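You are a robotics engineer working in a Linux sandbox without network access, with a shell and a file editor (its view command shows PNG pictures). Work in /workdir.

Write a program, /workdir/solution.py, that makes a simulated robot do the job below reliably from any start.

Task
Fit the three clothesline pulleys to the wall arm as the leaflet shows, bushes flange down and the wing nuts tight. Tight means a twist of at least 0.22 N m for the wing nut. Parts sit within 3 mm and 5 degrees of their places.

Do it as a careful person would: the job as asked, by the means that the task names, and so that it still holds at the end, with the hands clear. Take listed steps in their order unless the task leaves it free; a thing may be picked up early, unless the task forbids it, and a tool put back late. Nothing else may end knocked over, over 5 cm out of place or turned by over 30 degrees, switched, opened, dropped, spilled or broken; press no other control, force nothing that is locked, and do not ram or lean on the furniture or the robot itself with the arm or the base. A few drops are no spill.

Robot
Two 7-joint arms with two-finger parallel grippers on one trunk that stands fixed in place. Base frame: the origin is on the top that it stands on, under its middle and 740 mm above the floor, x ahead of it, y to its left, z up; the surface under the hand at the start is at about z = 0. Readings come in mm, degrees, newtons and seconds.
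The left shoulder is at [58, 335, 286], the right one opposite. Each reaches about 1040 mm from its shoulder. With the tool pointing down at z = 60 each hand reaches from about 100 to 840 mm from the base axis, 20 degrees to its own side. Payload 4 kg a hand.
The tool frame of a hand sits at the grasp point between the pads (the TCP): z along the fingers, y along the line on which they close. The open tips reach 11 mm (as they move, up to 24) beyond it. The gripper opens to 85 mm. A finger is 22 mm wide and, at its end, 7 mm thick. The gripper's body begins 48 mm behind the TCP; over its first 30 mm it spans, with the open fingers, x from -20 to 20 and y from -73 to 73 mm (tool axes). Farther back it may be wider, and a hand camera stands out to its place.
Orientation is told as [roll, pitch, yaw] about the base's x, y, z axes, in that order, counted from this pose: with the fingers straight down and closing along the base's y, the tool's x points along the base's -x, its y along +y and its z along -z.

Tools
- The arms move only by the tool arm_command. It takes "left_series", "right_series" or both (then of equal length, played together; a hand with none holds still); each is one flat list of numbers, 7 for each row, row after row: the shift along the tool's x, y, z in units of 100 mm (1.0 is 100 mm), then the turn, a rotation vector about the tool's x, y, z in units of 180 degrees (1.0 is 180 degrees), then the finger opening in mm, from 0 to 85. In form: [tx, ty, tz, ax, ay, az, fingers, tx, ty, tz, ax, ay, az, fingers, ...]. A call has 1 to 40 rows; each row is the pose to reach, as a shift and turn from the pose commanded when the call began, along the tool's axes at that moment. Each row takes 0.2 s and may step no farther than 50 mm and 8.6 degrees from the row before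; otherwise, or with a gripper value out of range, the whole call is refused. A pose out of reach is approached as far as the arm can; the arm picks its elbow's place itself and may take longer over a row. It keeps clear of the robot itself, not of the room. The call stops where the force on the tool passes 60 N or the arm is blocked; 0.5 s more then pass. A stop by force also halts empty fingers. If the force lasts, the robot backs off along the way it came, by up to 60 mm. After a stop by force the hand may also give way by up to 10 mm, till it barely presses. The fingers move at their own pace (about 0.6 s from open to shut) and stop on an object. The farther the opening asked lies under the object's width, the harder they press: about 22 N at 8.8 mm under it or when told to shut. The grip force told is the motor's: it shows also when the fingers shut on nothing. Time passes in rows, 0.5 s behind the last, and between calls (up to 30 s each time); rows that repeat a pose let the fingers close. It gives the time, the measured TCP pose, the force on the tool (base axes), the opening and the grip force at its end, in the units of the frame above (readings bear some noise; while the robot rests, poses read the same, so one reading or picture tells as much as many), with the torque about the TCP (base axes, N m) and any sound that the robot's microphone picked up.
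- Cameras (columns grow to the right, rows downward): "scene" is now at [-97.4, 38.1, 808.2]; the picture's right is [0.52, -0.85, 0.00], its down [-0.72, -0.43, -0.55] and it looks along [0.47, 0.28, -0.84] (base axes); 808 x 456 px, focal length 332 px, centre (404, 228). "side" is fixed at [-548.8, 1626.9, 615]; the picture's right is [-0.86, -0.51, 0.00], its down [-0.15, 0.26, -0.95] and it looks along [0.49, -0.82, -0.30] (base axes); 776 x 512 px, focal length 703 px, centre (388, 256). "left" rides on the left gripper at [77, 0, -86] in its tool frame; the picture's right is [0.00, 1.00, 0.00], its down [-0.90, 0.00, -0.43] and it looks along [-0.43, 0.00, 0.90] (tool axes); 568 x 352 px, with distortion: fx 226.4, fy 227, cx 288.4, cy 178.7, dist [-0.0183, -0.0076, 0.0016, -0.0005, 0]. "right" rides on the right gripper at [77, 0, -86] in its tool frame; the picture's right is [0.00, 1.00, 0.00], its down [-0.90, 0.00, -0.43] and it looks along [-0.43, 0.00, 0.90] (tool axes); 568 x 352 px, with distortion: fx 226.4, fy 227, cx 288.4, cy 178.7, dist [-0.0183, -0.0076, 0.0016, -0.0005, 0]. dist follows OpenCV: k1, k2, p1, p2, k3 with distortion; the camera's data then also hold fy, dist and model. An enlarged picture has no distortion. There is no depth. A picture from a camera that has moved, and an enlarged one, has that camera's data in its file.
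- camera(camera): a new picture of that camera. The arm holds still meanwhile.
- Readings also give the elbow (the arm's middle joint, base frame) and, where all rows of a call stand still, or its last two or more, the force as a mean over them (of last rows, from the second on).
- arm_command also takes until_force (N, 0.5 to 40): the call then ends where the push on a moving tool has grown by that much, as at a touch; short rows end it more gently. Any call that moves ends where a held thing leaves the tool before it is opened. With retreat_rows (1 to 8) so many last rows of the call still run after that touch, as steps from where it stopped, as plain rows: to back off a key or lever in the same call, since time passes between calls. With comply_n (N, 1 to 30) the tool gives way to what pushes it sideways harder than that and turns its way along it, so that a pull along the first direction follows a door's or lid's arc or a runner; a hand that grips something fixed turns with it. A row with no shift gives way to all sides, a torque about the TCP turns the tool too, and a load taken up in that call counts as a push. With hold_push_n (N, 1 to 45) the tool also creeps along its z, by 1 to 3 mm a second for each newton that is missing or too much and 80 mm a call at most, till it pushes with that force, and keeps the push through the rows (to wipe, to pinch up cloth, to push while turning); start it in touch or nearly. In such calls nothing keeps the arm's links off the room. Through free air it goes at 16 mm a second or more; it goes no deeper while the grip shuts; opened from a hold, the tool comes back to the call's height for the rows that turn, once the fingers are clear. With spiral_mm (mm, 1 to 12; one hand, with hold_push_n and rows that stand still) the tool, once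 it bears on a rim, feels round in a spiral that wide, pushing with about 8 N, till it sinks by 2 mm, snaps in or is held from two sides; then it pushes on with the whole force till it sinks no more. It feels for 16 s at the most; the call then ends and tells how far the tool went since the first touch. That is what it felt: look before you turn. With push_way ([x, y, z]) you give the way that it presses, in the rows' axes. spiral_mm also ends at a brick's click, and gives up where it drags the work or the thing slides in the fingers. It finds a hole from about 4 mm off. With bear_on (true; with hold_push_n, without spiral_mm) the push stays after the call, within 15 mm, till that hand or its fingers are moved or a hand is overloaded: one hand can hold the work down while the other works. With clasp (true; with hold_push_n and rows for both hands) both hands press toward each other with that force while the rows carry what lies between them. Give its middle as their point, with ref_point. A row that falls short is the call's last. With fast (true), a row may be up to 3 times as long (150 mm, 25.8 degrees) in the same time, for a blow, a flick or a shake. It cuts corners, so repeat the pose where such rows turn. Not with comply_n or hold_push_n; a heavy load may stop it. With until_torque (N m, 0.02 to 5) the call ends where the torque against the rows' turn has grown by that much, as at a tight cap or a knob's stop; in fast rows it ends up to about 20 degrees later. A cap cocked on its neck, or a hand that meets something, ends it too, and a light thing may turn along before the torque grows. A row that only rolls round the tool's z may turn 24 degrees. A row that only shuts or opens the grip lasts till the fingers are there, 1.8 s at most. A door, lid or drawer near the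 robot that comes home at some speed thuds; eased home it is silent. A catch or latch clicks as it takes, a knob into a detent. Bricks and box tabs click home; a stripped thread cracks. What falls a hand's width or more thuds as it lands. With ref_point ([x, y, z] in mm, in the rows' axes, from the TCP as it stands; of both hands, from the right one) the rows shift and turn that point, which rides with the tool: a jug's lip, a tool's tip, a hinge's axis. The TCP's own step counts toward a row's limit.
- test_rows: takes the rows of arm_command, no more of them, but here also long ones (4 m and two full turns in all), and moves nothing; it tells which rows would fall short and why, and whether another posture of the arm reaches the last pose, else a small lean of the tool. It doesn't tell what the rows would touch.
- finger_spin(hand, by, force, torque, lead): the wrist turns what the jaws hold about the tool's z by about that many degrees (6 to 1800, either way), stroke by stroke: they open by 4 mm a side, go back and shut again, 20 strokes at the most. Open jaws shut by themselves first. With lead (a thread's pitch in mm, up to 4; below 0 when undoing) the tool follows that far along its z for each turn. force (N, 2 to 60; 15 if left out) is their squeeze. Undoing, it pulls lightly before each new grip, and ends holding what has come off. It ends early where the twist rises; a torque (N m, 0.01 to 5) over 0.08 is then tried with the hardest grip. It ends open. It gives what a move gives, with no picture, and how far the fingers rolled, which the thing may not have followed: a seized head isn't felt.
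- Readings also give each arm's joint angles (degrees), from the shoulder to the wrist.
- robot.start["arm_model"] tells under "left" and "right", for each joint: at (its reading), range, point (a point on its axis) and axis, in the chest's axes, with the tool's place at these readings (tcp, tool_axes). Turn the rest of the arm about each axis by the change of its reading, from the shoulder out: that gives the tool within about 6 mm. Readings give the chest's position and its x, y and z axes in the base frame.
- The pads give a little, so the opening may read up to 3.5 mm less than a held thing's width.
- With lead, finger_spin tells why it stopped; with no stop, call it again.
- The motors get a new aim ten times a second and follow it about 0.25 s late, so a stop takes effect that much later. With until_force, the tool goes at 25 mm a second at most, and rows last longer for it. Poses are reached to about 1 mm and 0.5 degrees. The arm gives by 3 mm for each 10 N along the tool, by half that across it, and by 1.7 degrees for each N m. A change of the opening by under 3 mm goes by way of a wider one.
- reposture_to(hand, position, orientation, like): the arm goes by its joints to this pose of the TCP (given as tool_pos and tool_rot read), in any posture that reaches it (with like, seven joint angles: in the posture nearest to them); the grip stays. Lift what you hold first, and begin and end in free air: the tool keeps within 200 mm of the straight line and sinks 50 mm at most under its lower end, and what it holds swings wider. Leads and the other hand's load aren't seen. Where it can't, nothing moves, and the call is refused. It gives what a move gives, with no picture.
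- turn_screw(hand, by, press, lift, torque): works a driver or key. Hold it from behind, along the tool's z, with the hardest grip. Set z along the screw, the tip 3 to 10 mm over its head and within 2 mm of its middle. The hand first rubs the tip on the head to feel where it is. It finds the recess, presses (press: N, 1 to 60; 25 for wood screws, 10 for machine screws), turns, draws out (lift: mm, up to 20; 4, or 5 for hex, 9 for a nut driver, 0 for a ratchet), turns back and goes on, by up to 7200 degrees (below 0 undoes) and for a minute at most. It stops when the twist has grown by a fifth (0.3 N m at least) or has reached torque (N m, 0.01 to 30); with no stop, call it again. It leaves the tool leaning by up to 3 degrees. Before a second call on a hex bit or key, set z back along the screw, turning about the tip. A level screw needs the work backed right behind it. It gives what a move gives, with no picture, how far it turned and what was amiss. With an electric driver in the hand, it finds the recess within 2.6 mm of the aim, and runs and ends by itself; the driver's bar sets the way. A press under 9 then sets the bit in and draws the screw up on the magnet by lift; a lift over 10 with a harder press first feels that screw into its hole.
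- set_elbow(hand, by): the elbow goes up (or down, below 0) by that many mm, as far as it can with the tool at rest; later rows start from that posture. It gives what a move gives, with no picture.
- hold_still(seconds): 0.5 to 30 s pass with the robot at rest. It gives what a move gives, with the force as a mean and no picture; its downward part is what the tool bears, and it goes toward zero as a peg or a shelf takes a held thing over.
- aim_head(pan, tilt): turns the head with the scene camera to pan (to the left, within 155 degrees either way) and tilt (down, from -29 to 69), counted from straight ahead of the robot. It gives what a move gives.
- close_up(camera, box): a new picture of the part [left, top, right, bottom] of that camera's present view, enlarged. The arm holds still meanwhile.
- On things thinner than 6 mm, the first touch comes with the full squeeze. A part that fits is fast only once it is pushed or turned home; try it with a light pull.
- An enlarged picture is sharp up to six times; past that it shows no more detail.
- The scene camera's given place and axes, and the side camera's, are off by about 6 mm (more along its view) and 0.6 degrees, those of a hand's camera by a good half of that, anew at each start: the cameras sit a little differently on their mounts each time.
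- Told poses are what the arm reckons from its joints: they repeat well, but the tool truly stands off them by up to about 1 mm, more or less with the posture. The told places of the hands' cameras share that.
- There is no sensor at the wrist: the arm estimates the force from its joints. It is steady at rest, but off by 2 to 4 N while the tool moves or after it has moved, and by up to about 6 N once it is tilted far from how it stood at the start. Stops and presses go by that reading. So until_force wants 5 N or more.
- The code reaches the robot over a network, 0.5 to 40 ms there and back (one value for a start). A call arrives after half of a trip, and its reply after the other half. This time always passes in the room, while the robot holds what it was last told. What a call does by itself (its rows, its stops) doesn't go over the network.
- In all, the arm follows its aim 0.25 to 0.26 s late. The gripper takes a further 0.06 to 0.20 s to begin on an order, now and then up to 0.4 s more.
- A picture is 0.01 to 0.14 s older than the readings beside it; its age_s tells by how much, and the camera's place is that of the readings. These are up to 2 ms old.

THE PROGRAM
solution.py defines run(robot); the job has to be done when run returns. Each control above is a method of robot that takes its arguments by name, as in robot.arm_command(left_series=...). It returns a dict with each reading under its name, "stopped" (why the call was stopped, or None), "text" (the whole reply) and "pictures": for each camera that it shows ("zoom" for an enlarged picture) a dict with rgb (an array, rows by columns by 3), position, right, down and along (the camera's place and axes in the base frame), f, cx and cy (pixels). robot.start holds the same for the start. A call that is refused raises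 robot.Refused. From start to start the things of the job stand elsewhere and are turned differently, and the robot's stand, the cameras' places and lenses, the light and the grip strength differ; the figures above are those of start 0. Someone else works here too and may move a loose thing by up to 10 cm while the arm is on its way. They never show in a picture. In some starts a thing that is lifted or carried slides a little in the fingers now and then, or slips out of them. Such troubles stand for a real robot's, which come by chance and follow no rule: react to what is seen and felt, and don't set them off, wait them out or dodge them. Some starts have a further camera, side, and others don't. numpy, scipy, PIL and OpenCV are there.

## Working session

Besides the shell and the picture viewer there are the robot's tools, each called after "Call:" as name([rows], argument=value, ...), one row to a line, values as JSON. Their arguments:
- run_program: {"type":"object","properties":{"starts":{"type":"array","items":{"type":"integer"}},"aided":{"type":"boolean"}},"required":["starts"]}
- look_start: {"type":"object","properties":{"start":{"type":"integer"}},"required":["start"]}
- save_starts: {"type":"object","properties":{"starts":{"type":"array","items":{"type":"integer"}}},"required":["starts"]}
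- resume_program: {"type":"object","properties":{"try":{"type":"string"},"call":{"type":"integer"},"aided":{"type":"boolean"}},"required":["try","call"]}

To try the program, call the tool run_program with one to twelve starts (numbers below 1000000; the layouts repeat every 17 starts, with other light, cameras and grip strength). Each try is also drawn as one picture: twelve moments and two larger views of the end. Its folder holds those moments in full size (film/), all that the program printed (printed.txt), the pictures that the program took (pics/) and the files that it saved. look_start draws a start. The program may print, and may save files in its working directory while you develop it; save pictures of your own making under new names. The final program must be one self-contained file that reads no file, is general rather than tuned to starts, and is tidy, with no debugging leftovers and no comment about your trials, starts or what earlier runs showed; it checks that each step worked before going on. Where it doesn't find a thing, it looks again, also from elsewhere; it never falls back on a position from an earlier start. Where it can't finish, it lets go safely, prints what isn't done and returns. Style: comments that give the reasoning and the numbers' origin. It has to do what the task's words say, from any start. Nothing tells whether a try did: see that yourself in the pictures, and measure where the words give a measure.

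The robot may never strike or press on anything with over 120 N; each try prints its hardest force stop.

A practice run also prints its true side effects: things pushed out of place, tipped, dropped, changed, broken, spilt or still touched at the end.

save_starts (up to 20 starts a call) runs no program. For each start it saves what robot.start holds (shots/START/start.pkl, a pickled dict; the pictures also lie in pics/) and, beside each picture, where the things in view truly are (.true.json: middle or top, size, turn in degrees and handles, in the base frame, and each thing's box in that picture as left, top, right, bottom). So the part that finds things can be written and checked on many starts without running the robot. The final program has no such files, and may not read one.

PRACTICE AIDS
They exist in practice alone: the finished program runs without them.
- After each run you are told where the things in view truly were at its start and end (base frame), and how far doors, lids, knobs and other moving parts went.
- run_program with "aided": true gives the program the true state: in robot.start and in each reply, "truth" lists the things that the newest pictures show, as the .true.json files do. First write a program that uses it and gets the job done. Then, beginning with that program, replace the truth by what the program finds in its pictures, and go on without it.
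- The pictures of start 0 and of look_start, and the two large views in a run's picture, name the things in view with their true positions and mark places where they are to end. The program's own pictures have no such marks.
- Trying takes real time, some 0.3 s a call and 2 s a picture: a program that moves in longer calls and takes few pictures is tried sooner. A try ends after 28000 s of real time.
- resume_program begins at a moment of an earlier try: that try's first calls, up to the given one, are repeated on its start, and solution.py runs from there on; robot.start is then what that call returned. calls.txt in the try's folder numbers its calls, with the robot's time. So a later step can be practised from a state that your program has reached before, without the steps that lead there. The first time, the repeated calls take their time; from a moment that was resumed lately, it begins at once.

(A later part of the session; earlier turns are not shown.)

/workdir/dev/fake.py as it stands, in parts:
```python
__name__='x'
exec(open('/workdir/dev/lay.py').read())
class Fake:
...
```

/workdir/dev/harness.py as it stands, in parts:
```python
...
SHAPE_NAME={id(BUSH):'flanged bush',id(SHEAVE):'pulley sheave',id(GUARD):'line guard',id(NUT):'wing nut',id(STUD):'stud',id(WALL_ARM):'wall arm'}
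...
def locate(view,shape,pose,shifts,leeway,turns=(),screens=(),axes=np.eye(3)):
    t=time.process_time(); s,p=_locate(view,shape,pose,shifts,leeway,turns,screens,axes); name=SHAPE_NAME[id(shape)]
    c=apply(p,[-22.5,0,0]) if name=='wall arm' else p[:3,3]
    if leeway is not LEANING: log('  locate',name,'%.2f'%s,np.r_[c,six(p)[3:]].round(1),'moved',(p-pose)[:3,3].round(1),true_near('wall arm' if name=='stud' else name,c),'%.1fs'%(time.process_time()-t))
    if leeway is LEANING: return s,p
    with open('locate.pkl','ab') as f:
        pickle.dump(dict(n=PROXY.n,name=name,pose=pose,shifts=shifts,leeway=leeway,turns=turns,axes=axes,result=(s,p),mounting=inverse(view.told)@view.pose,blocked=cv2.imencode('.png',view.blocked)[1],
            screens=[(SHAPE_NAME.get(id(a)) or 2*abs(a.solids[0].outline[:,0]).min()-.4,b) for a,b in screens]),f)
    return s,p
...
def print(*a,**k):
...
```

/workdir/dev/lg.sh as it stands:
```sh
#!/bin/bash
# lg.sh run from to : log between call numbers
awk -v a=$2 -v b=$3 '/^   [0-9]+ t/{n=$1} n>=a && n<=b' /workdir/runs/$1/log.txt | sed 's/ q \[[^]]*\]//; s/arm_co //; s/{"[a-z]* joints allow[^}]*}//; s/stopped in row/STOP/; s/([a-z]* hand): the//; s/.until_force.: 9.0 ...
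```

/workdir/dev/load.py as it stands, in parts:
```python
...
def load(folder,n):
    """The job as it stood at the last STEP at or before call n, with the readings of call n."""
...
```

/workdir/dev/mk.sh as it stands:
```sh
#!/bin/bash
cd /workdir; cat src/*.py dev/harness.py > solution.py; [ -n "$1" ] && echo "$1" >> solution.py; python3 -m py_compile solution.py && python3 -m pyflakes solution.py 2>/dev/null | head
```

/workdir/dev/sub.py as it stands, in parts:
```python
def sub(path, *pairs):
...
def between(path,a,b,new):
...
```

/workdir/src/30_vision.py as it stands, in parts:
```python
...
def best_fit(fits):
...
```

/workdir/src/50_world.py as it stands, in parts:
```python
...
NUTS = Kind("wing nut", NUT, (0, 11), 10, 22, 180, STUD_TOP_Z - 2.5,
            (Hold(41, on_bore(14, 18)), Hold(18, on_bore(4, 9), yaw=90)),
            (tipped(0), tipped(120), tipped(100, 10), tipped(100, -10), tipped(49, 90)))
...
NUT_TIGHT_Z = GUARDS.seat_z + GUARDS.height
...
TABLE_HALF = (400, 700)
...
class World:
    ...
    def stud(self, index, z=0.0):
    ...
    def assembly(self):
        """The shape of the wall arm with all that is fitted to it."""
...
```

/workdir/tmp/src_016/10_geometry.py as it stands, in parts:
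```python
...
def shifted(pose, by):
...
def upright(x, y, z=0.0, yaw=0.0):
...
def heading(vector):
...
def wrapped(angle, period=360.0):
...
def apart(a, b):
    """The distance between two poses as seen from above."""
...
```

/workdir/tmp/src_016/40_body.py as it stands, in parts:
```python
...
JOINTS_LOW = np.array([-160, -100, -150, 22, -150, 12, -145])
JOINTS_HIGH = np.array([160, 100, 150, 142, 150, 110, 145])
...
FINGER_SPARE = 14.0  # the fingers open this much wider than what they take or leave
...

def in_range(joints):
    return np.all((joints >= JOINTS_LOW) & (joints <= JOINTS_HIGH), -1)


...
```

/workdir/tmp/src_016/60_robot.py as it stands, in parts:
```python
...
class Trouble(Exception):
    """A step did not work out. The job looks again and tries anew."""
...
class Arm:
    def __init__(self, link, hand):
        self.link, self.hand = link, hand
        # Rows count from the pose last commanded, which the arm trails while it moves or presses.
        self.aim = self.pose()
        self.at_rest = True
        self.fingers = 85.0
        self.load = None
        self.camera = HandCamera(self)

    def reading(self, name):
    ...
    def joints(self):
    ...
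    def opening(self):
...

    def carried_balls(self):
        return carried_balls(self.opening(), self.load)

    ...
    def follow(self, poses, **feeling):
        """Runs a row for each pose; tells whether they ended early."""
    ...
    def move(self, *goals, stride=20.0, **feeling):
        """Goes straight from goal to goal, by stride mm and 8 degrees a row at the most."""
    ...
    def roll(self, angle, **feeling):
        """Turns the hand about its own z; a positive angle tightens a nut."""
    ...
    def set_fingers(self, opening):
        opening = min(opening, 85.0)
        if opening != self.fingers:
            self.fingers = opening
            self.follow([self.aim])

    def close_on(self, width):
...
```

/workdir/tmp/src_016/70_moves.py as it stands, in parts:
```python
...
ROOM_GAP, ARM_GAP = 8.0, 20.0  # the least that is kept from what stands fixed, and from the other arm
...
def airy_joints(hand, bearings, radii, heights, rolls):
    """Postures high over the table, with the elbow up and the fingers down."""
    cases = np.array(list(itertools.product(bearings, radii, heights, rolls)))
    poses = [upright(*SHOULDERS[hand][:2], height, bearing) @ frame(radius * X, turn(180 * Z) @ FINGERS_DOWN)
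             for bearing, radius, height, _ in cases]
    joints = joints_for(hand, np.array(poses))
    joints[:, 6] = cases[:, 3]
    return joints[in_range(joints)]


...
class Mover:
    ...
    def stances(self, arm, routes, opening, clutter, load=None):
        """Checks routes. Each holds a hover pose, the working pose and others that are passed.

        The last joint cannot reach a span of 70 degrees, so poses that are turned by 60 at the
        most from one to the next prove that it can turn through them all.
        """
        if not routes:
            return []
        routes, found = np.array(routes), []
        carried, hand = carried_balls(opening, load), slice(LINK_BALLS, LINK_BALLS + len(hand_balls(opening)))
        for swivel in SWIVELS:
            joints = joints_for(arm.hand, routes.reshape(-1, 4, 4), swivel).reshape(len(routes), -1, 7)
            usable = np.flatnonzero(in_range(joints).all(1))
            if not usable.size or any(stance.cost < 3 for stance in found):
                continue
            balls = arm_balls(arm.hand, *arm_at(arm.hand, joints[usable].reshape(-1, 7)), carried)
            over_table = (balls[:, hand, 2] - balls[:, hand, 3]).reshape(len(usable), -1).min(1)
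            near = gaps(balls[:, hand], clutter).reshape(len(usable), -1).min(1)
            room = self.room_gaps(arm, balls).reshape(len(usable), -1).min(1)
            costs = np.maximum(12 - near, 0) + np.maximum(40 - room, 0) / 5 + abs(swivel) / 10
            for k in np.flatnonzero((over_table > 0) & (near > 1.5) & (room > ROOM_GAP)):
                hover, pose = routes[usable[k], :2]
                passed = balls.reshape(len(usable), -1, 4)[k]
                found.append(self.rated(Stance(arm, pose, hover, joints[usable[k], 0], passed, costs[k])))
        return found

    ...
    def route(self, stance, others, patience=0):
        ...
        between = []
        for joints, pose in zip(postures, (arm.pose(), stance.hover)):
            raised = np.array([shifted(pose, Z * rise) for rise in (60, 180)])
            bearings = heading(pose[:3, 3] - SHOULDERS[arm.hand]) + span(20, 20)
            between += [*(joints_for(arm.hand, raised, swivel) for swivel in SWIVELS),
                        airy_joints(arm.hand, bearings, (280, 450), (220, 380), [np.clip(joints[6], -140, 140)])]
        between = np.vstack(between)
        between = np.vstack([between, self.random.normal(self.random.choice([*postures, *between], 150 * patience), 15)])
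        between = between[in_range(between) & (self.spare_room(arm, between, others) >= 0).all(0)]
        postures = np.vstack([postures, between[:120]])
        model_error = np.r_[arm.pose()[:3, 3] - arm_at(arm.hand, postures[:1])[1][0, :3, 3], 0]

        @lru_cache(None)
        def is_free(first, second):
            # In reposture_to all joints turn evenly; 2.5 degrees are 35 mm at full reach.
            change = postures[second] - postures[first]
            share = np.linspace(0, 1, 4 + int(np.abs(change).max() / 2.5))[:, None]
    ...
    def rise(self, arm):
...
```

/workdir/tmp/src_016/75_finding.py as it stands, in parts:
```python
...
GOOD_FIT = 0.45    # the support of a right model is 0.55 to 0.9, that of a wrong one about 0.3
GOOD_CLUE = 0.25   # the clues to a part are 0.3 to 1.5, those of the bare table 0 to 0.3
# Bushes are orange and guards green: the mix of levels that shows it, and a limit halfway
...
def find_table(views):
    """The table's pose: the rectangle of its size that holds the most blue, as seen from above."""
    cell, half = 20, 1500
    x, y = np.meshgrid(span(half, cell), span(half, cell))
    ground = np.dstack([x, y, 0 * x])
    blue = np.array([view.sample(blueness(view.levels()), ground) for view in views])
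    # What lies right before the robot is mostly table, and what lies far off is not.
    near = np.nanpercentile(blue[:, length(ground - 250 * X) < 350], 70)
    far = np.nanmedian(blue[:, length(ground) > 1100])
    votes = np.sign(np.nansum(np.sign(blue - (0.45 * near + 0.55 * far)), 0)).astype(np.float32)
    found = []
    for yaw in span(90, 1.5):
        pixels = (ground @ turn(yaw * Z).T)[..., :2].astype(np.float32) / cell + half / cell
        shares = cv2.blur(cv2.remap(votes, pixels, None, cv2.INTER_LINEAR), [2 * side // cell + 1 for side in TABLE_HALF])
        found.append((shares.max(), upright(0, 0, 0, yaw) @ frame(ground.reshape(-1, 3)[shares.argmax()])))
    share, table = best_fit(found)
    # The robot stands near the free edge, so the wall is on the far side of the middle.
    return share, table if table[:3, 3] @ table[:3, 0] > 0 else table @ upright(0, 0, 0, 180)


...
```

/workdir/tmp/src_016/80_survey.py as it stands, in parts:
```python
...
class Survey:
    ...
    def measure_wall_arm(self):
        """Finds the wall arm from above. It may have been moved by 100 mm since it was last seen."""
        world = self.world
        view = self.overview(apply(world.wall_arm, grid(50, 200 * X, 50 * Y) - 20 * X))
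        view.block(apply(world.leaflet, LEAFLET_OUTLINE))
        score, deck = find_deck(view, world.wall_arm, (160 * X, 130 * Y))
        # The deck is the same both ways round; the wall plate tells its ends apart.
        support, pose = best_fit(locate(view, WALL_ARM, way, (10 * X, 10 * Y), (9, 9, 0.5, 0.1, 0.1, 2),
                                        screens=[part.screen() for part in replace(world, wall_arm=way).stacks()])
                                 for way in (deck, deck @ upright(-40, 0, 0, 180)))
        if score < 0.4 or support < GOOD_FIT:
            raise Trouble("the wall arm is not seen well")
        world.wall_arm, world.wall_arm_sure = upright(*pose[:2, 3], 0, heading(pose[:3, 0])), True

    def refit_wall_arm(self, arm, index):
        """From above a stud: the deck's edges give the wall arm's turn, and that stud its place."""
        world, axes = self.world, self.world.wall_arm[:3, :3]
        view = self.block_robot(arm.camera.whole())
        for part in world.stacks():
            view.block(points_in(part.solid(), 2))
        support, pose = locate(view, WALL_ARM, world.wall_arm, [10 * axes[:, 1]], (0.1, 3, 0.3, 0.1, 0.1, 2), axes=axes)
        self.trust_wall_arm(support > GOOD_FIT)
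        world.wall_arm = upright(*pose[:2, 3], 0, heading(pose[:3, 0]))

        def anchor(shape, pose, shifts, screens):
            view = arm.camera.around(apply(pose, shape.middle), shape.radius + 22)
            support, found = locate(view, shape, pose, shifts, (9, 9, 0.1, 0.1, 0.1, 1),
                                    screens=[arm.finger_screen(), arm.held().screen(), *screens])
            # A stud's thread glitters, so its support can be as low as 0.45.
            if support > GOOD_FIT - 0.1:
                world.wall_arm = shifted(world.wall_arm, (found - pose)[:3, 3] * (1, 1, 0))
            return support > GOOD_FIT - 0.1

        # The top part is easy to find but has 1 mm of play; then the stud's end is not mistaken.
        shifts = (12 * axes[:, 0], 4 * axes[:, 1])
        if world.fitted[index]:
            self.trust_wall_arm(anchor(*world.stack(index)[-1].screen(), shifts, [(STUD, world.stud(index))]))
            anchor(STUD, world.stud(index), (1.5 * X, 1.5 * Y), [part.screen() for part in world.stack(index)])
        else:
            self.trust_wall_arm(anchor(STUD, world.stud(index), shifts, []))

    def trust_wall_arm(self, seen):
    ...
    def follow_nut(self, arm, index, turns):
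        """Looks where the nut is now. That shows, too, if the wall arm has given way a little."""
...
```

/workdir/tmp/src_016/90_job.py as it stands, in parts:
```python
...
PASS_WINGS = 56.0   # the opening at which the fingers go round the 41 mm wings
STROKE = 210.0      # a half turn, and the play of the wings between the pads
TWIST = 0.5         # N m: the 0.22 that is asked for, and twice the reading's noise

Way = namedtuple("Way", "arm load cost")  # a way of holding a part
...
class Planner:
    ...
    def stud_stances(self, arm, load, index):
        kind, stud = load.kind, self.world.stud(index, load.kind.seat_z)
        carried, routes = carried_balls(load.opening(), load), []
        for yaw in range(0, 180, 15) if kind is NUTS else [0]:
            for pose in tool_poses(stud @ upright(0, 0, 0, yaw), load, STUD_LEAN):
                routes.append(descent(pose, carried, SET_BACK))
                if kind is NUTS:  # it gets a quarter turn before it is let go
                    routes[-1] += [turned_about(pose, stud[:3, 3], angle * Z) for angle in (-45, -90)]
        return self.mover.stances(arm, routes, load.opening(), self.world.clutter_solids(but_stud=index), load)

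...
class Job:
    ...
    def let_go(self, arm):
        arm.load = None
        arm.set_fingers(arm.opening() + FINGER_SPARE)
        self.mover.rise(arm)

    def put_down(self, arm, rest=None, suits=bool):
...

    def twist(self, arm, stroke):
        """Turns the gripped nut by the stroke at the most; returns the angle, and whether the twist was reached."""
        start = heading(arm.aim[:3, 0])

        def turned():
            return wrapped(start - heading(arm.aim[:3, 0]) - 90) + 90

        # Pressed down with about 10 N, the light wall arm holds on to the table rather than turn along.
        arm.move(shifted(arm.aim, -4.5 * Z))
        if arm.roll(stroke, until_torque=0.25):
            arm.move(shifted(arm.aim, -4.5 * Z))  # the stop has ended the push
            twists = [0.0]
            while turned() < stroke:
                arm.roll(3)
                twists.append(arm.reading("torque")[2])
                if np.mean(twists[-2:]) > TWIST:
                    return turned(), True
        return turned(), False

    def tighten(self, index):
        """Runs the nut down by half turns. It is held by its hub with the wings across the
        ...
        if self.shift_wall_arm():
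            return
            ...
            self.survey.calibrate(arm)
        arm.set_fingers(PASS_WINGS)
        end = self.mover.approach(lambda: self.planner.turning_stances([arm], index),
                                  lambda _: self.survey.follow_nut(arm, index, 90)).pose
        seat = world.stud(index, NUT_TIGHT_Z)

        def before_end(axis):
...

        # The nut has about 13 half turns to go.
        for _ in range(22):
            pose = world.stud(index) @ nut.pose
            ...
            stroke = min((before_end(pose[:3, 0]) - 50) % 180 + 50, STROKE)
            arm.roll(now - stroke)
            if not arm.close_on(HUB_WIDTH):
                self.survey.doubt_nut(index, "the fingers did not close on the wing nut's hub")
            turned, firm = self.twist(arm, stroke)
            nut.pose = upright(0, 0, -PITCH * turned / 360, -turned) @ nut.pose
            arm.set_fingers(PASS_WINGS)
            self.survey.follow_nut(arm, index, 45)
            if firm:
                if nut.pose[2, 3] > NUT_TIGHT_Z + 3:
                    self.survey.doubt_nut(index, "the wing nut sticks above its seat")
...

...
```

```bash
cd /workdir && dev/lg.sh 016_start15 470 540 190 | grep -v "^ [0-9]* t[0-9]* repost\|clue" | head -90
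```

```text
 travel -> stance(right [ 367. -289. 30. -180. -0. -40.] q[ 8. 18. 0. 127. 0. 34. -47.] cost 0.0) 0.0s
 locate wing nut 0.74 [ 365.3 -287.4 0.3 -0. 0.2 -39.7] moved [-1.3 1.2 0.3] true [366.0,-288.0] z0.0 yaw -130.0 tilt 0 0.3s
 identify -> wing nut[ 365. -287. 0. -40.] tilt 0 0.3s
SCAN right
 474 t760 r 19 {f} [365.3,-287.7,30.0] [-0.1,0.2,140.2] F [-0.4,-0.3,0.7] T 0.01 op 55.7 
 475 t762 r 1 [365.2,-287.6,30.0] [-0.1,0.2,140.2] F [-0.2,-0.1,0.6] T 0.04 op 40.5 
 476 t764 r 8 [364.8,-287.4,126.3] [0.0,0.1,140.2] F [0.1,0.1,-1.8] T -0.02 op 40.5 
MOUNT right 2
TRAVEL 4 stances
MAKE_ROOM left stance(right [ 55. 173. 83. -180. 0. -169.] q[ 86. 38. 0. 88. -0. 54. 105.] cost 6.0)
 make_room -> (arr(7,),arr(7,)) 0.0s
PRINT Trying anew: the wing nut has left the right hand.
LOSE wing nut[ 378. -129. 99. -147.] tilt 0
 479 t769 r 1 [378.2,-128.9,128.7] [0.0,-0.2,-147.3] F [-1.0,-0.6,0.1] T 0.05 op 14.1 
STEP at call 479 real 1223 cpu 71 [3,4,3] [array([ 4.8,2.5,-0.5]),array([-5.7,0.3,-6.2])] loose 1
SEARCH wing nut
TRAVEL 493 stances 
 travel -> stance(right [ 240. -116. 380. 180. 0. 50.] q[50. -5. -0. 98. -0. 87. 0.] cost 0.0) 0.0s
SCAN right
 locate wing nut 0.23 [ 393.9 -156.7 0. -0. 0. 16.9] moved [ -3.2 -11.8 0. ] true [397.0,-145.0] z-7.0 yaw 82.0 tilt 119 0.2s
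 locate wing nut 0.65 [ 407. -146.7 12.4 180. 60.1 -7.5] moved [19.2 -1.8 0. ] true [397.0,-145.0] z-7.0 yaw 82.0 tilt 119 0.4s
 locate wing nut 0.29 [ 406.3 -147. 9.6 135.6 75.9 -53.4] moved [19.8 -2.1 -0. ] true [397.0,-145.0] z-7.0 yaw 82.0 tilt 119 0.4s
 locate wing nut 0.32 [ 406.1 -146.5 9.5 -135.9 75.8 36.1] moved [19.5 -1.6 -0.1] true [397.0,-145.0] z-7.0 yaw 82.0 tilt 119 0.4s
 locate wing nut 0.30 [ 407.8 -141.8 7.2 49. 0. -63.4] moved [18.8 3.1 -0. ] true [397.0,-145.0] z-7.0 yaw 82.0 tilt 119 0.4s
 find_leaning -> (0.51,[ 409.92 -150.68 -5.75 -170.69 70.83 -1.46]) 16.4s
 identify -> wing nut[ 407. -147. 12. -8.] tilt 120 18.2s
RESCUE wing nut[ 407. -147. 12. -8.] tilt 120
PICK (right,load(w41 lean 120),0.00) wing nut[ 407. -147. 12. -8.] tilt 120
 484 t794 r 1 [239.7,-115.4,379.9] [0.0,0.1,-130.0] F [0.3,-1.1,0.1] T 0.09 op 55.2 
TRAVEL 1 stances
 travel -> stance(right [ 393. -145. 24. 180. 0. -7.] q[ 29. 25. 0. 115. -0. 40. -36.] cost 0.0) 0.0s
 locate wing nut 0.19 [ 405.1 -145.5 -0. 0. -0. -18.4] moved [ 5.7 0.1 -0. ] true [397.0,-145.0] z-7.0 yaw 82.0 tilt 119 0.2s
 locate wing nut 0.62 [ 405.5 -145.7 12.2 180. 60.1 -7.5] moved [15.3 -0.1 -0.2] true [397.0,-145.0] z-7.0 yaw 82.0 tilt 119 0.4s
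 locate wing nut 0.18 [ 398.4 -162.6 9.6 135.5 75.9 -109. ] moved [ 9.5 -17. -0. ] true [397.0,-145.0] z-7.0 yaw 82.0 tilt 119 0.4s
 locate wing nut 0.27 [ 390.5 -149.8 9.7 -135.8 75.8 171.1] moved [ 1.6 -4.2 0. ] true [397.0,-145.0] z-7.0 yaw 82.0 tilt 119 0.4s
 locate wing nut 0.23 [ 409.5 -147.7 7.1 49. -0.1 -160.8] moved [18.1 -2.2 -0.1] true [397.0,-145.0] z-7.0 yaw 82.0 tilt 119 0.4s
 find_leaning -> (0.38,[ 411.16 -148.57 11.56 25.07 2.24 -147.99]) 16.9s
 identify -> wing nut[ 406. -146. 12. -8.] tilt 120 18.7s
SCAN right
 489 t822 r 20 {f} [391.7,-144.2,24.3] [-0.2,-0.1,172.7] F [-0.8,0.1,0.3] T 0.0 op 55.2 
 490 t823 r 1 [391.7,-144.2,24.3] [-0.2,-0.1,172.7] F [-0.6,0.2,0.6] T 0.0 op 40.5 
 491 t826 r 9 [391.6,-143.9,123.4] [-0.2,0.0,172.7] F [-1.0,-1.0,-1.5] T 0.04 op 40.5 
PUT_DOWN right arr(3,3) 
TRAVEL ()
PRINT Trying anew: no posture with a free way to it reaches the place.
STEP at call 491 real 1323 cpu 116 [3,4,3] [array([ 4.8,2.5,-0.5]),array([-5.7,0.3,-6.2])] loose 1
PUT_DOWN right
TRAVEL 1 stances
 travel -> stance(right [ 265. 1. 24. -180. 0. -7.] q[ 58. 25. 0. 113. -0. 42. -65.] cost 0.0) 0.0s
SCAN right
 locate wing nut 0.14 [185.2 333.6 -0.2 -0. -0. -24.7] moved [-7.5 -5.8 -0.2] true [157.0,192.0] z45.0 yaw -80.0 tilt 0 0.3s
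 locate wing nut 0.13 [ 182. 365.7 12.4 -180. 60. 101.4] moved [-1.4 26.3 -0. ] true [157.0,192.0] z45.0 yaw -80.0 tilt 0 0.4s
 locate wing nut 0.14 [203.1 315.1 9.6 135.5 75.9 -90.5] moved [ 20.8 -24.3 -0. ] true [157.0,192.0] z45.0 yaw -80.0 tilt 0 0.4s
 locate wing nut 0.12 [ 201.9 316.4 9.6 -135.4 75.9 -45.8] moved [ 19.7 -23. -0. ] true [157.0,192.0] z45.0 yaw -80.0 tilt 0 0.4s
 locate wing nut 0.15 [189. 339.6 7.3 49. -0. -99.1] moved [4.4 0.2 0. ] true [157.0,192.0] z45.0 yaw -80.0 tilt 0 0.4s
 find_leaning -> (0.35,[ 204.91 358.02 4.49 23.27 -18.46 -105.81]) 17.6s
 identify -> None 19.5s
 locate wing nut 0.13 [188.3 165.8 0. -0. 0. 5. ] moved [-16.7 6.3 0. ] true [157.0,192.0] z45.0 yaw -80.0 tilt 0 0.3s
 locate wing nut 0.30 [209.8 177. 12.4 180. 60. 102. ] moved [14. 17.4 0. ] true [157.0,192.0] z45.0 yaw -80.0 tilt 0 0.4s
 locate wing nut 0.13 [220.6 152. 9.6 135.5 75.9 -67. ] moved [26.1 -7.5 -0. ] true [157.0,192.0] z45.0 yaw -80.0 tilt 0 0.4s
 locate wing nut 0.12 [ 194. 183.1 9.6 -135.4 75.9 168. ] moved [-0.5 23.5 0. ] true [157.0,192.0] z45.0 yaw -80.0 tilt 0 0.4s
 locate wing nut 0.39 [ 217.1 166.6 7.2 48.8 -0. -169.1] moved [20.2 7. -0. ] true [157.0,192.0] z45.0 yaw -80.0 tilt 0 0.4s
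 find_leaning -> (0.56,[211.06 163.66 28.18 136.12 -8.12 2.09]) 17.3s
 identify -> wing nut[211. 164. 28. 2.] tilt 136 19.1s
REFIT_LOAD right
 locate wing nut 0.70 [ 279.2 -0.8 112.2 -179.8 60.2 -7.3] moved [ 0. 0.3 -0. ] true [270.0,0.0] z93.0 yaw 82.0 tilt 119 0.1s
 locate wing nut 0.73 [279.3 -0.9 112. 179.6 61.5 -7.8] moved [ 0.2 0.3 -0.1] true [270.0,0.0] z93.0 yaw 82.0 tilt 119 0.3s
 498 t878 r 20 {f} [265.3,0.3,30.0] [-0.5,0.2,172.7] F [-1.1,0.0,0.9] T 0.01 op 40.5 
 499 t879 r 4 {f} [265.1,0.0,24.3] [-0.4,0.2,172.7] F [-1.5,-0.7,6.9] T -0.07 op 40.5 
 500 t881 r 1 [265.0,-0.2,24.3] [-0.4,0.2,172.7] F [-0.7,-0.2,1.5] T -0.07 op 54.3 
 501 t883 r 8 [265.5,0.1,116.9] [-0.5,0.2,172.7] F [-0.9,0.5,-0.9] T 0.03 op 54.3 
STEP at call 501 real 1438 cpu 156 [3,4,3] [array([ 4.8,2.5,-0.5]),array([-5.7,0.3,-6.2])] loose 3
SEARCH wing nut
RESCUE wing nut[211. 164. 28. 2.] tilt 136
 rescue -> False 0.1s
RESCUE wing nut[279. -1. 12. -7.] tilt 120
PICK (right,load(w41 lean 120),0.00) wing nut[279. -1. 12. -7.] tilt 120
 502 t884 r 1 [265.5,0.0,116.4] [-0.4,0.2,172.7] F [-0.3,0.5,-0.8] T -0.04 op 54.3 
TRAVEL 1 stances
 travel -> stance(right [ 265. 1. 24. -180. 0. -7.] q[ 58. 26. 0. 114. -0. 40. -65.] cost 0.0) 0.0s
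 locate wing nut 0.24 [278.5 -0.8 -0.2 0. -0. -7. ] moved [ 7. -0.7 -0.2] true [270.0,-1.0] z-7.0 yaw 82.0 tilt 119 0.3s
 locate wing nut 0.63 [278.7 -1.6 12.2 180. 60.1 -7.4] moved [16.5 -1.5 -0.2] true [270.0,-1.0] z-7.0 yaw 82.0 tilt 119 0.4s
 locate wing nut 0.21 [272.7 -17.1 9.7 135.4 75.9 -95.6] moved [ 11.7 -17. 0.1] true [270.0,-1.0] z-7.0 yaw 82.0 tilt 119 0.4s
 locate wing nut 0.28 [ 262.7 -6.4 9.5 -135.7 75.8 171.9] moved [ 1.7 -6.3 -0.1] true [270.0,-1.0] z-7.0 yaw 82.0 tilt 119 0.4s
 locate wing nut 0.20 [266.3 6.4 7.2 49. 0. 141.9] moved [2.9 6.5 0. ] true [270.0,-1.0] z-7.0 yaw 82.0 tilt 119 0.4s
 find_leaning -> (0.33,[272.53 11.15 10.88 107.97 -3.92 -57.07]) 17.1s
 identify -> wing nut[279. -2. 12. -7.] tilt 120 19.1s
SCAN right
 507 t909 r 20 {f} [264.9,-0.1,23.5] [0.0,-0.1,172.7] F [-0.5,-0.6,0.3] T -0.01 op 54.3 
 508 t910 r 1 [264.9,-0.1,23.7] [0.0,-0.1,172.7] F [-0.2,-0.7,0.4] T -0.06 op 40.5 
```

```bash
cd /workdir && for r in runs/01[2-6]_*; do [ -f $r/log.txt ] && grep -n "PRINT" $r/log.txt | grep -v "end real" | sed "s|^|${r#runs/} |" | cut -c1-130 | head -14; done | head -90
```

```text
015_start0 428:PRINT Trying anew: no posture reaches the place.
015_start0 530:PRINT Trying anew: the wing nut is not seen on its stud.
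015_start0 562:PRINT Trying anew: the wing nut is not seen on its stud.
015_start0 715:PRINT Trying anew: the wing nut is not seen on its stud.
015_start0 731:PRINT Trying anew: the wing nut is not seen on its stud.
015_start0 802:PRINT Trying anew: the wing nut is not seen on its stud.
015_start0 909:PRINT Trying anew: the wing nut is not seen on its stud.
015_start0 957:PRINT Trying anew: the wing nut is not seen on its stud.
015_start0 1009:PRINT Trying anew: the wing nut is not seen on its stud.
015_start0 1019:PRINT Trying anew: the wall arm is not seen well.
015_start10 586:PRINT Trying anew: the wing nut is not seen on its stud.
015_start10 596:PRINT Trying anew: the wall arm is not seen well.
015_start10 615:PRINT Trying anew: the wing nut is not seen on its stud.
015_start10 624:PRINT Trying anew: the wall arm is not seen well.
015_start10 633:PRINT Trying anew: the wall arm is not seen well.
015_start10 696:PRINT Trying anew: the wing nut is not seen on its stud.
015_start10 811:PRINT Trying anew: the wing nut is not seen on its stud.
015_start10 843:PRINT Trying anew: the wing nut is not seen on its stud.
015_start10 891:PRINT Trying anew: the wing nut is not seen on its stud.
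015_start10 972:PRINT Trying anew: no wing nut can be brought to a stud.
015_start10 976:PRINT Trying anew: no wing nut can be brought to a stud.
015_start10 980:PRINT Trying anew: no wing nut can be brought to a stud.
015_start10 984:PRINT Trying anew: no wing nut can be brought to a stud.
015_start10 988:PRINT Trying anew: no wing nut can be brought to a stud.
015_start13 284:PRINT Trying anew: the sheave has left the left hand.
015_start13 322:PRINT Trying anew: there is no free way for the right arm.
015_start13 472:PRINT Trying anew: there is no free way for the right arm.
015_start13 477:PRINT Trying anew: there is no free way for the right arm.
015_start13 482:PRINT Trying anew: there is no free way for the right arm.
015_start13 487:PRINT Trying anew: there is no free way for the right arm.
015_start13 492:PRINT Trying anew: there is no free way for the right arm.
015_start13 497:PRINT Trying anew: there is no free way for the right arm.
015_start13 605:PRINT Trying anew: the sheave is no longer there.
015_start13 698:PRINT Trying anew: no sheave is to be seen.
015_start13 735:PRINT Trying anew: the sheave is no longer there.
015_start13 815:PRINT Trying anew: no sheave is to be seen.
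015_start13 868:PRINT Trying anew: the sheave is no longer there.
015_start13 900:PRINT Trying anew: there is no free way for the left arm.
015_start4 572:PRINT Trying anew: the wing nut is not seen on its stud.
015_start4 585:PRINT Trying anew: the wall arm is not seen well.
015_start4 652:PRINT Trying anew: the wing nut is not seen on its stud.
015_start4 763:PRINT Trying anew: there is no free way for the right arm.
015_start4 771:PRINT Trying anew: there is no free way for the right arm.
015_start4 779:PRINT Trying anew: there is no free way for the right arm.
015_start4 787:PRINT Trying anew: there is no free way for the right arm.
015_start4 795:PRINT Trying anew: there is no free way for the right arm.
015_start4 803:PRINT Trying anew: there is no free way for the right arm.
015_start4 811:PRINT Trying anew: there is no free way for the right arm.
015_start4 819:PRINT Trying anew: there is no free way for the right arm.
015_start4 827:PRINT Trying anew: there is no free way for the right arm.
015_start4 835:PRINT Trying anew: there is no free way for the right arm.
015_start4 843:PRINT Trying anew: there is no free way for the right arm.
015_start5 211:PRINT Trying anew: there is no free way for the left arm.
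015_start5 680:PRINT Trying anew: the wing nut is not seen on its stud.
015_start5 873:PRINT Trying anew: the wing nut is not seen on its stud.
015_start5 883:PRINT Trying anew: the wall arm is not seen well.
015_start5 1033:PRINT Trying anew: no hand can turn the wing nut.
015_start5 1036:PRINT Trying anew: no hand can turn the wing nut.
015_start5 1039:PRINT Trying anew: no hand can turn the wing nut.
015_start5 1042:PRINT Trying anew: no hand can turn the wing nut.
015_start5 1045:PRINT Trying anew: no hand can turn the wing nut.
015_start5 1048:PRINT Trying anew: no hand can turn the wing nut.
015_start5 1051:PRINT Trying anew: no hand can turn the wing nut.
015_start5 1054:PRINT Trying anew: no hand can turn the wing nut.
015_start5 1057:PRINT Trying anew: no hand can turn the wing nut.
015_start5 1060:PRINT Trying anew: no hand can turn the wing nut.
015_start9 161:PRINT Trying anew: the fingers did not close on the bush.
015_start9 253:PRINT Trying anew: the wall arm is not where it was.
015_start9 525:PRINT Trying anew: the guard has left the left hand.
015_start9 573:PRINT Trying anew: no guard can be brought to a stud.
015_start9 577:PRINT Trying anew: no guard can be brought to a stud.
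015_start9 581:PRINT Trying anew: no guard can be brought to a stud.
015_start9 585:PRINT Trying anew: no guard can be brought to a stud.
015_start9 589:PRINT Trying anew: no guard can be brought to a stud.
015_start9 593:PRINT Trying anew: no guard can be brought to a stud.
015_start9 597:PRINT Trying anew: no guard can be brought to a stud.
015_start9 601:PRINT Trying anew: no guard can be brought to a stud.
015_start9 605:PRINT Trying anew: no guard can be brought to a stud.
015_start9 609:PRINT Trying anew: no guard can be brought to a stud.
015_start9 613:PRINT Trying anew: no guard can be brought to a stud.
016_start10 181:PRINT Trying anew: the wall arm is not where it was.
016_start10 240:PRINT Trying anew: the bush is no longer there.
016_start10 1238:PRINT All three pulleys are fitted and tight.
016_start13 266:PRINT Trying anew: the fingers met something above the sheave.
016_start13 571:PRINT Trying anew: the left arm did not get there: stopped in row 10 (left hand): the held thing left the tool; th
016_start13 602:PRINT Trying anew: the wing nut has left the left hand.
016_start13 873:PRINT Trying anew: the wing nut has left the left hand.
016_start13 1167:PRINT Trying anew: no wing nut can be brought to a stud.
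016_start13 1199:PRINT Trying anew: no wing nut can be brought to a stud.
016_start13 1253:PRINT Trying anew: no wing nut can be brought to a stud.
```

```bash
cd /workdir && cat > dev/t25.py <<'EOF'
# every hold: time from closing, and how the part moved in the tool frame
import json,glob,sys,numpy as np
from scipy.spatial.transform import Rotation as R
for f in sorted(glob.glob(sys.argv[1])):
    try: C=[json.loads(l) for l in open(f+'/calls.jsonl')]
    except Exception: continue
    out=[]
    for h in('left','right'):
        hold=None
        for c in C:
            r=c['r']; a=c['args']
            if h+'_opening' not in r: continue
            s=a.get(h+'_series')
            if s and s[-1]==0 and hold is None and r[h+'_opening']>5 and r[h+'_tool_pos'][2]<60: hold=dict(t=r['time_s'],n=c['n'],w=r[h+'_opening'],d=[])
            elif hold:
                p=np.array(r[h+'_tool_pos']); A=R.from_euler('xyz',r[h+'_tool_rot'],degrees=True).as_matrix()@np.diag([-1,1,-1])
                lost=r[h+'_opening']<hold['w']-5 or 'left the tool' in str(r['stopped'])
                for t in r.get('truth') or []:
                    d=np.array(t['centre'])-p
                    if np.linalg.norm(d)<45 and t['name']!='wall arm' and p[2]>100 and not lost: hold['d'].append((d@A)[[0,2]].round().astype(int).tolist()+[t['tilt']])
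                if lost or (s and s[-1]>0):
                    out.append((hold['n'],'w%.0f'%hold['w'],('LOST after %.0f s at %s z%.0f'%(r['time_s']-hold['t'],c['name'],p[2])) if lost else '%.0fs'%(r['time_s']-hold['t']),str(hold['d'][-1:]).replace(' ',''))); hold=None
    print(f[5:],'; '.join(' '.join(map(str,o)) for o in sorted(out)))
EOF
python3 dev/t25.py 'runs/01[56]_*'
```

```text
015_start0 47 w15 18s [[0,18,0]]; 82 w14 14s [[1,18,0]]; 103 w15 14s [[1,21,0]]; 123 w47 23s [[2,13,0]]; 146 w47 17s [[-1,13,0]]; 166 w47 15s [[-1,14,0]]; 186 w63 19s [[0,12,0]]; 206 w63 17s [[-2,13,0]]; 231 w63 18s [[0,12,0]]; 252 w40 16s [[0,19,0]]; 399 w40 14s [[1,19,0]]; 554 w40 16s [[1,19,1]]
015_start10 48 w15 15s [[-1,19,0]]; 81 w15 15s [[0,19,0]]; 101 w15 23s [[0,22,0]]; 123 w48 18s [[-1,14,0]]; 144 w48 17s [[1,15,0]]; 165 w48 17s [[-1,13,0]]; 187 w63 21s [[-1,13,0]]; 209 w63 41s [[-1,12,0]]; 248 w63 24s [[0,12,0]]; 275 w40 16s [[0,20,1]]; 454 w40 18s [[1,20,1]]
015_start13 58 w14 20s [[-1,18,0]]; 91 w14 19s [[-1,19,0]]; 113 w14 26s [[-1,21,1]]; 136 w47 LOST after 6 s at reposture_to z134 [[-2,14,0]]; 197 w46 15s [[0,14,0]]; 270 w47 15s [[-2,17,1]]
015_start4 51 w15 15s [[0,19,0]]; 85 w14 15s [[2,19,0]]; 105 w15 16s [[2,18,0]]; 125 w46 18s [[3,12,0]]; 145 w47 16s [[0,14,1]]; 166 w48 18s [[2,15,0]]; 189 w63 25s [[1,13,0]]; 210 w63 46s [[1,11,0]]; 252 w63 17s [[3,10,0]]; 282 w40 18s [[1,19,2]]
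015_start5 53 w15 16s [[0,19,0]]; 73 w14 17s [[0,19,0]]; 94 w15 34s [[1,21,0]]; 110 w15 15s [[2,21,0]]; 139 w14 18s [[1,19,1]]; 162 w47 17s [[0,14,0]]; 185 w47 17s [[-1,13,0]]; 208 w48 20s [[1,15,0]]; 230 w63 18s [[0,12,0]]; 251 w63 16s [[0,12,0]]; 276 w63 30s [[-1,12,0]]; 305 w40 18s [[1,19,1]]; 492 w40 16s [[1,19,1]]; 660 w40 22s [[-1,20,0]]
015_start9 49 w15 16s [[-1,19,0]]; 82 w15 14s [[0,19,0]]; 114 w14 24s [[0,19,0]]; 141 w15 18s [[0,18,0]]; 162 w46 16s [[0,13,0]]; 183 w48 18s [[2,25,3]]; 206 w48 13s [[1,19,0]]; 224 w48 19s [[1,13,0]]; 245 w63 17s [[0,11,0]]; 265 w63 LOST after 8 s at reposture_to z126 [[2,12,0]]; 280 w63 17s [[1,15,1]]
016_start10 47 w14 15s [[-1,19,0]]; 81 w15 22s [[0,18,0]]; 117 w15 14s [[0,18,0]]; 137 w15 21s [[4,20,0]]; 160 w47 18s [[4,15,1]]; 182 w48 16s [[6,15,1]]; 204 w46 17s [[0,13,0]]; 227 w63 21s [[-2,12,0]]; 250 w63 16s [[0,12,0]]; 271 w63 24s [[0,11,1]]; 291 w54 4s []; 305 w40 15s [[-1,19,0]]; 459 w40 17s [[0,19,1]]; 607 w40 19s [[2,19,0]]
016_start13 57 w14 16s [[-2,19,0]]; 89 w14 18s [[1,20,1]]; 111 w14 26s [[3,20,0]]; 147 w46 16s [[0,13,1]]; 168 w46 16s [[4,15,0]]; 190 w46 18s [[9,15,0]]; 211 w63 17s [[0,12,0]]; 232 w63 15s [[1,12,0]]; 255 w63 18s [[2,12,0]]; 277 w40 LOST after 17 s at arm_command z83 [[2,19,1]]; 317 w40 16s [[0,19,1]]; 459 w40 LOST after 4 s at reposture_to z126 [[-1,18,1]]; 476 w18 57s [[6,16,0]]; 496 w40 16s [[-1,16,0]]
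016_start15 64 w15 21s [[-2,20,0]]; 103 w15 17s [[0,20,0]]; 126 w14 19s [[4,19,0]]; 148 w46 22s [[4,14,0]]; 171 w46 21s [[-7,15,0]]; 197 w46 19s [[6,15,0]]; 220 w63 44s [[0,18,0]]; 263 w63 20s [[0,11,0]]; 288 w63 22s [[0,11,0]]; 311 w40 17s [[0,19,0]]; 475 w40 LOST after 6 s at reposture_to z129 [[0,19,0]]; 490 w40 58s [[5,18,119]]; 508 w40 20s [[6,17,118]]; 536 w40 36s [[3,17,120]]; 558 w40 20s [[-3,17,117]]; 576 w41 20s [[-6,17,115]]; 593 w40 LOST after 3 s at arm_command z123 []; 605 w40 19s [[1,20,1]]; 798 w40 23s [[-4,16,115]]; 827 w54 4s []
016_start4 49 w14 15s [[0,19,0]]; 83 w15 22s [[3,18,0]]; 107 w14 15s [[2,19,0]]; 127 w14 14s [[4,18,0]]; 148 w48 14s [[2,13,0]]; 169 w48 17s [[7,14,0]]; 191 w48 20s [[4,15,1]]; 214 w63 25s [[1,11,0]]; 236 w63 21s [[1,11,0]]; 264 w63 24s [[4,9,25]]; 290 w63 12s [[5,8,0]]; 307 w63 32s [[5,9,0]]; 331 w63 30s [[-5,9,0]]; 363 w54 4s []; 373 w54 4s []; 389 w40 16s [[1,19,0]]; 588 w40 26s [[3,18,1]]; 958 w40 26s [[4,19,1]]
016_start5 50 w14 16s [[0,19,0]]; 71 w15 18s [[4,19,0]]; 93 w15 14s [[5,19,1]]; 122 w15 40s [[1,19,0]]; 158 w15 45s [[1,19,0]]; 207 w47 19s [[1,13,0]]; 246 w48 31s [[0,14,0]]; 274 w48 19s [[-1,13,0]]; 297 w48 31s [[1,13,0]]; 324 w48 38s [[0,14,0]]; 352 w46 36s [[6,15,0]]; 390 w46 40s [[5,15,0]]; 426 w46 32s [[7,15,0]]; 462 w48 37s [[5,15,0]]; 491 w48 31s [[-7,14,0]]; 516 w46 30s [[-6,15,0]]; 541 w46 31s [[-6,14,0]]; 566 w46 33s [[-6,15,1]]; 592 w46 36s [[-6,15,0]]; 618 w48 36s [[8,14,0]]; 653 w46 37s [[7,14,0]]; 686 w46 35s [[8,14,0]]
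016_start9 55 w15 14s [[1,20,0]]; 75 w15 16s [[0,20,0]]; 108 w14 16s [[0,18,0]]; 129 w47 17s [[0,13,0]]; 150 w47 24s [[6,14,1]]; 174 w46 14s [[7,15,0]]; 190 w48 16s [[6,14,0]]; 211 w63 16s [[-2,12,0]]; 232 w63 16s [[1,12,0]]; 254 w63 18s [[0,12,0]]; 276 w40 16s [[0,19,1]]; 418 w40 15s [[-1,19,1]]; 558 w40 15s [[0,19,0]]
```

```bash
cd /workdir && rm -rf tmp/src_017a && cp -r src tmp/src_017a && cd dev && cat > /tmp/e1.py <<'EOF'
import sys; sys.path.insert(0,'/workdir/dev')
from sub import *
# 1. the table lies under the robot
sub('75_finding.py',
('''    """The table's pose: the rectangle of its size that holds the most blue, as seen from above."""''',
 '''    """The table's pose: the rectangle of its size, under the robot, that holds the most blue."""'''),
('''        shares = cv2.blur(cv2.remap(votes, pixels, None, cv2.INTER_LINEAR), [2 * side // cell + 1 for side in TABLE_HALF])
''','''        turned = cv2.remap(votes, pixels, None, cv2.INTER_LINEAR)
        shares = cv2.blur(turned, [2 * side // cell + 1 for side in TABLE_HALF])
        shares *= np.all(np.abs(ground[..., :2]) < TABLE_HALF, -1)
'''))
# 2, 3. wall arm
between('80_survey.py','''        # The deck is the same both ways round; the wall plate''','''        world.wall_arm, world.wall_arm_sure = upright''',
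'''        # The deck is the same both ways round, and the wall plate tells its ends apart. Fitted
        # parts drown that out and blur the deck's ends, but by then the way round is known.
        ways, least = [deck, deck @ upright(-40, 0, 0, 180)], GOOD_FIT
        if any(world.fitted):
            ways, least = [max(ways, key=lambda way: way[:3, 0] @ world.wall_arm[:3, 0])], FAIR_FIT
        support, pose = best_fit(locate(view, world.assembly(), way, (48 * way[:3, 0], 12 * way[:3, 1]),
                                        (9, 9, 0.5, 0.1, 0.1, 2)) for way in ways)
        if score < 0.4 or support < least:
            raise Trouble("the wall arm is not seen well")
''')
sub('80_survey.py',
('''        self.trust_wall_arm(support > GOOD_FIT)
        world.wall_arm = upright(*pose[:2, 3], 0, heading(pose[:3, 0]))
''','''        if support > GOOD_FIT:  # else too little of the deck shows, and the stud alone decides
            world.wall_arm = upright(*pose[:2, 3], 0, heading(pose[:3, 0]))
'''),
('''            # A stud's thread glitters, so its support can be as low as 0.45.
            if support > GOOD_FIT - 0.1:
''','''            if support > FAIR_FIT:
'''),
('return support > GOOD_FIT - 0.1','return support > FAIR_FIT'))
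sub('75_finding.py',
('''GOOD_CLUE = 0.25 ''','''FAIR_FIT = 0.34    # where a thread glitters or much is hidden, a right model's can be as low as 0.4
GOOD_CLUE = 0.25 '''))
sub('harness.py'.join(['/workdir/dev/','']),("name=SHAPE_NAME[id(shape)]","name=SHAPE_NAME.get(id(shape),'wall arm')"))

# 4. twist
sub('90_job.py',
('''TWIST = 0.5         # N m: the 0.22 that is asked for, and twice the reading's noise
''','''TIGHT = 0.4         # N m: the 0.22 that is asked for, and three times the measurement's noise
'''))
between('90_job.py','''    def twist(self, arm, stroke):''','''    def tighten(self, index):''',
'''    def twist(self, arm, stroke, idle):
        """Turns the gripped nut by the stroke at the most and lets go; returns the angle and the last twist.

        The torque reading is off by up to 0.5 N m and wanders as the arm moves; idle is about what
        it reads with no load. The true twist is what it drops by as the fingers open.
        """
        start = heading(arm.aim[:3, 0])

        def turned():
            return wrapped(start - heading(arm.aim[:3, 0]) - 90) + 90

        # Pressed down with about 10 N, the light wall arm holds on to the table rather than turn along.
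        arm.move(shifted(arm.aim, -4.5 * Z))
        if arm.roll(stroke, until_torque=0.25):
            arm.move(shifted(arm.aim, -4.5 * Z))  # the stop has ended the push
            # The hub may slip for 25 degrees before the pads meet the wings.
            torques = [idle]
            while len(torques) <= 12 and turned() < stroke and np.mean(torques[-2:]) < idle + TIGHT + 0.15:
                arm.roll(3)
                torques.append(arm.torque())
        loaded = arm.torque()
        arm.release()
        return turned(), loaded - arm.torque()

''')
sub('90_job.py',
('''        seat = world.stud(index, NUT_TIGHT_Z)
''','''        seat, idle = world.stud(index, NUT_TIGHT_Z), []
'''),
('''        # The nut has about 13 half turns to go.
        for _ in range(22):''','''        # The nut has about 13 half turns to go, and some strokes end early.
        for _ in range(30):'''),
('''            turned, firm = self.twist(arm, stroke)
''','''            turned, twist = self.twist(arm, stroke, np.mean(idle))
'''),
('''            arm.set_fingers(PASS_WINGS)
            self.survey.follow_nut(arm, index, 45)
            if firm:
''','''            self.survey.follow_nut(arm, index, 45)
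            if twist > TIGHT:
'''),
('''            arm.roll(now - stroke)
''','''            idle.append(arm.torque())
            arm.roll(now - stroke)
'''),
# 9
('''        arm.load = None
        arm.set_fingers(arm.opening() + FINGER_SPARE)
        self.mover.rise(arm)
''','''        arm.release()
        self.mover.rise(arm)
'''),
('''        if kind is NUTS:
            arm.swing''','''        arm.load = None  # it is the stud's now, whatever happens next
        if kind is NUTS:
            arm.swing'''))
sub('60_robot.py',
('''        self.fingers = 85.0
        self.load = None
''','''        self.fingers = self.spread = 85.0  # the opening that is asked for, and the last one but for a grip
        self.load = None
'''),
('''    def carried_balls(self):
''','''    def torque(self):
        """The torque on the tool about the upright."""
        return self.reading("torque")[2]

    def carried_balls(self):
'''),
('''            self.fingers = opening
            self.follow([self.aim])
''','''            self.fingers, self.spread = opening, opening or self.spread
            self.follow([self.aim])

    def release(self):
        """Opens the fingers as far as they were before they closed."""
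        self.load = None
        self.set_fingers(self.spread)
'''))

# 8. joint margins
sub('40_body.py',
('''def in_range(joints):
    return np.all((joints >= JOINTS_LOW) & (joints <= JOINTS_HIGH), -1)
''','''def joint_room(joints):
    """How far the joint that is nearest to a limit is from it; below 0 if it is beyond."""
    return np.minimum(joints - JOINTS_LOW, JOINTS_HIGH - joints).min(-1)
'''))
sub('70_moves.py',
('return joints[in_range(joints)]','return joints[joint_room(joints) >= 0]'),
('between[in_range(between) & (self','between[(joint_room(between) >= 0) & (self'),
('''            usable = np.flatnonzero(in_range(joints).all(1))
''','''            # Where the arm already stands, the limits give by 3 degrees and 3 mm, or it would dither.
            give = 3.0 * (np.abs(joints[:, 0] - arm.joints()).max(1) < 15)
            limits = joint_room(joints).min(1)
            usable = np.flatnonzero(limits + give >= 0)
'''),
('''            costs = np.maximum(12 - near, 0) + np.maximum(40 - room, 0) / 5 + abs(swivel) / 10
            for k in np.flatnonzero((over_table > 0) & (near > 1.5) & (room > ROOM_GAP)):
''','''            costs = (np.maximum(12 - near, 0) + np.maximum(40 - room, 0) / 5 + np.maximum(4 - limits[usable], 0) / 2
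                     + abs(swivel) / 10)
            for k in np.flatnonzero((over_table > 0) & (near > 1.5) & (room + give[usable] > ROOM_GAP)):
'''))
EOF
python3 /tmp/e1.py && cd .. && grep -n "in_range" src/*.py dev/fake.py dev/lay.py dev/dbg.py; cat dev/dbg.py | head -40; python3 -c "
import pickle
s=pickle.load(open('shots/0/start.pkl','rb'))
print([j['range'] for j in s['arm_model']['left']['joints']] if 'joints' in s['arm_model']['left'] else s['arm_model']['left'])"
```

```text
import sys,pickle,glob,os,json,time
sys.path.insert(0,'/workdir/dev')
from sheet import sheet
for f in sorted(glob.glob('/workdir/src/*.py')): exec(compile(open(f).read(),f,'exec'))
np.set_printoptions(suppress=True,precision=3,linewidth=170)
def draw(view,shape,pose,screens=(),im=None,col=(255,0,0),k=1):
    if im is None: im=cv2.resize(view.rgb,None,fx=k,fy=k,interpolation=cv2.INTER_CUBIC)
    P,_=edges_in_view(view,shape,pose,screens)
    for u in view.project(apply(pose,P)):
        if abs(u).max()<5000: cv2.circle(im,tuple(np.round(((u+.5)*k-.5)*16).astype(int)),12,col,-1,cv2.LINE_AA,4)
    return im
def six(T): return np.r_[T[:3,3],Rotation.from_matrix(T[:3,:3]).as_euler('xyz',degrees=True)]
{'at': [-26.52, 34.24, -69.68, 81.36, 32.0, 85.91, 138.07], 'range': [[-175.0, 175.0], [-126.0, 126.0], [-175.0, 175.0], [2.0, 145.0], [-175.0, 175.0], [-117.0, 117.0], [-175.0, 175.0]], 'point': [[60.0, 330.0, -128.3], [57.6, 334.8, 0.0], [160.7, 393.4, 174.0], [263.2, 442.0, 351.2], [414.7, 299.2, 340.2], [493.4, 228.6, 332.9], [493.7, 228.4, 165.5]], 'axis': [[0.0, 0.0, -1.0], [-0.4465, 0.8948, 0.0], [0.5035, 0.2512, 0.8267], [0.5386, 0.6569, -0.5277], [0.7436, -0.6651, -0.069], [0.6667, 0.7453, 0.0011], [0.0025, -0.0007, -1.0]], 'slides': [False, False, False, False, False, False, False], 'tcp':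 [494.0, 228.3, 23.4], 'tool_axes': [[-1.0, -0.0019, -0.0025], [-0.0019, 1.0, -0.0007], [0.0025, -0.0007, -1.0]]}
```

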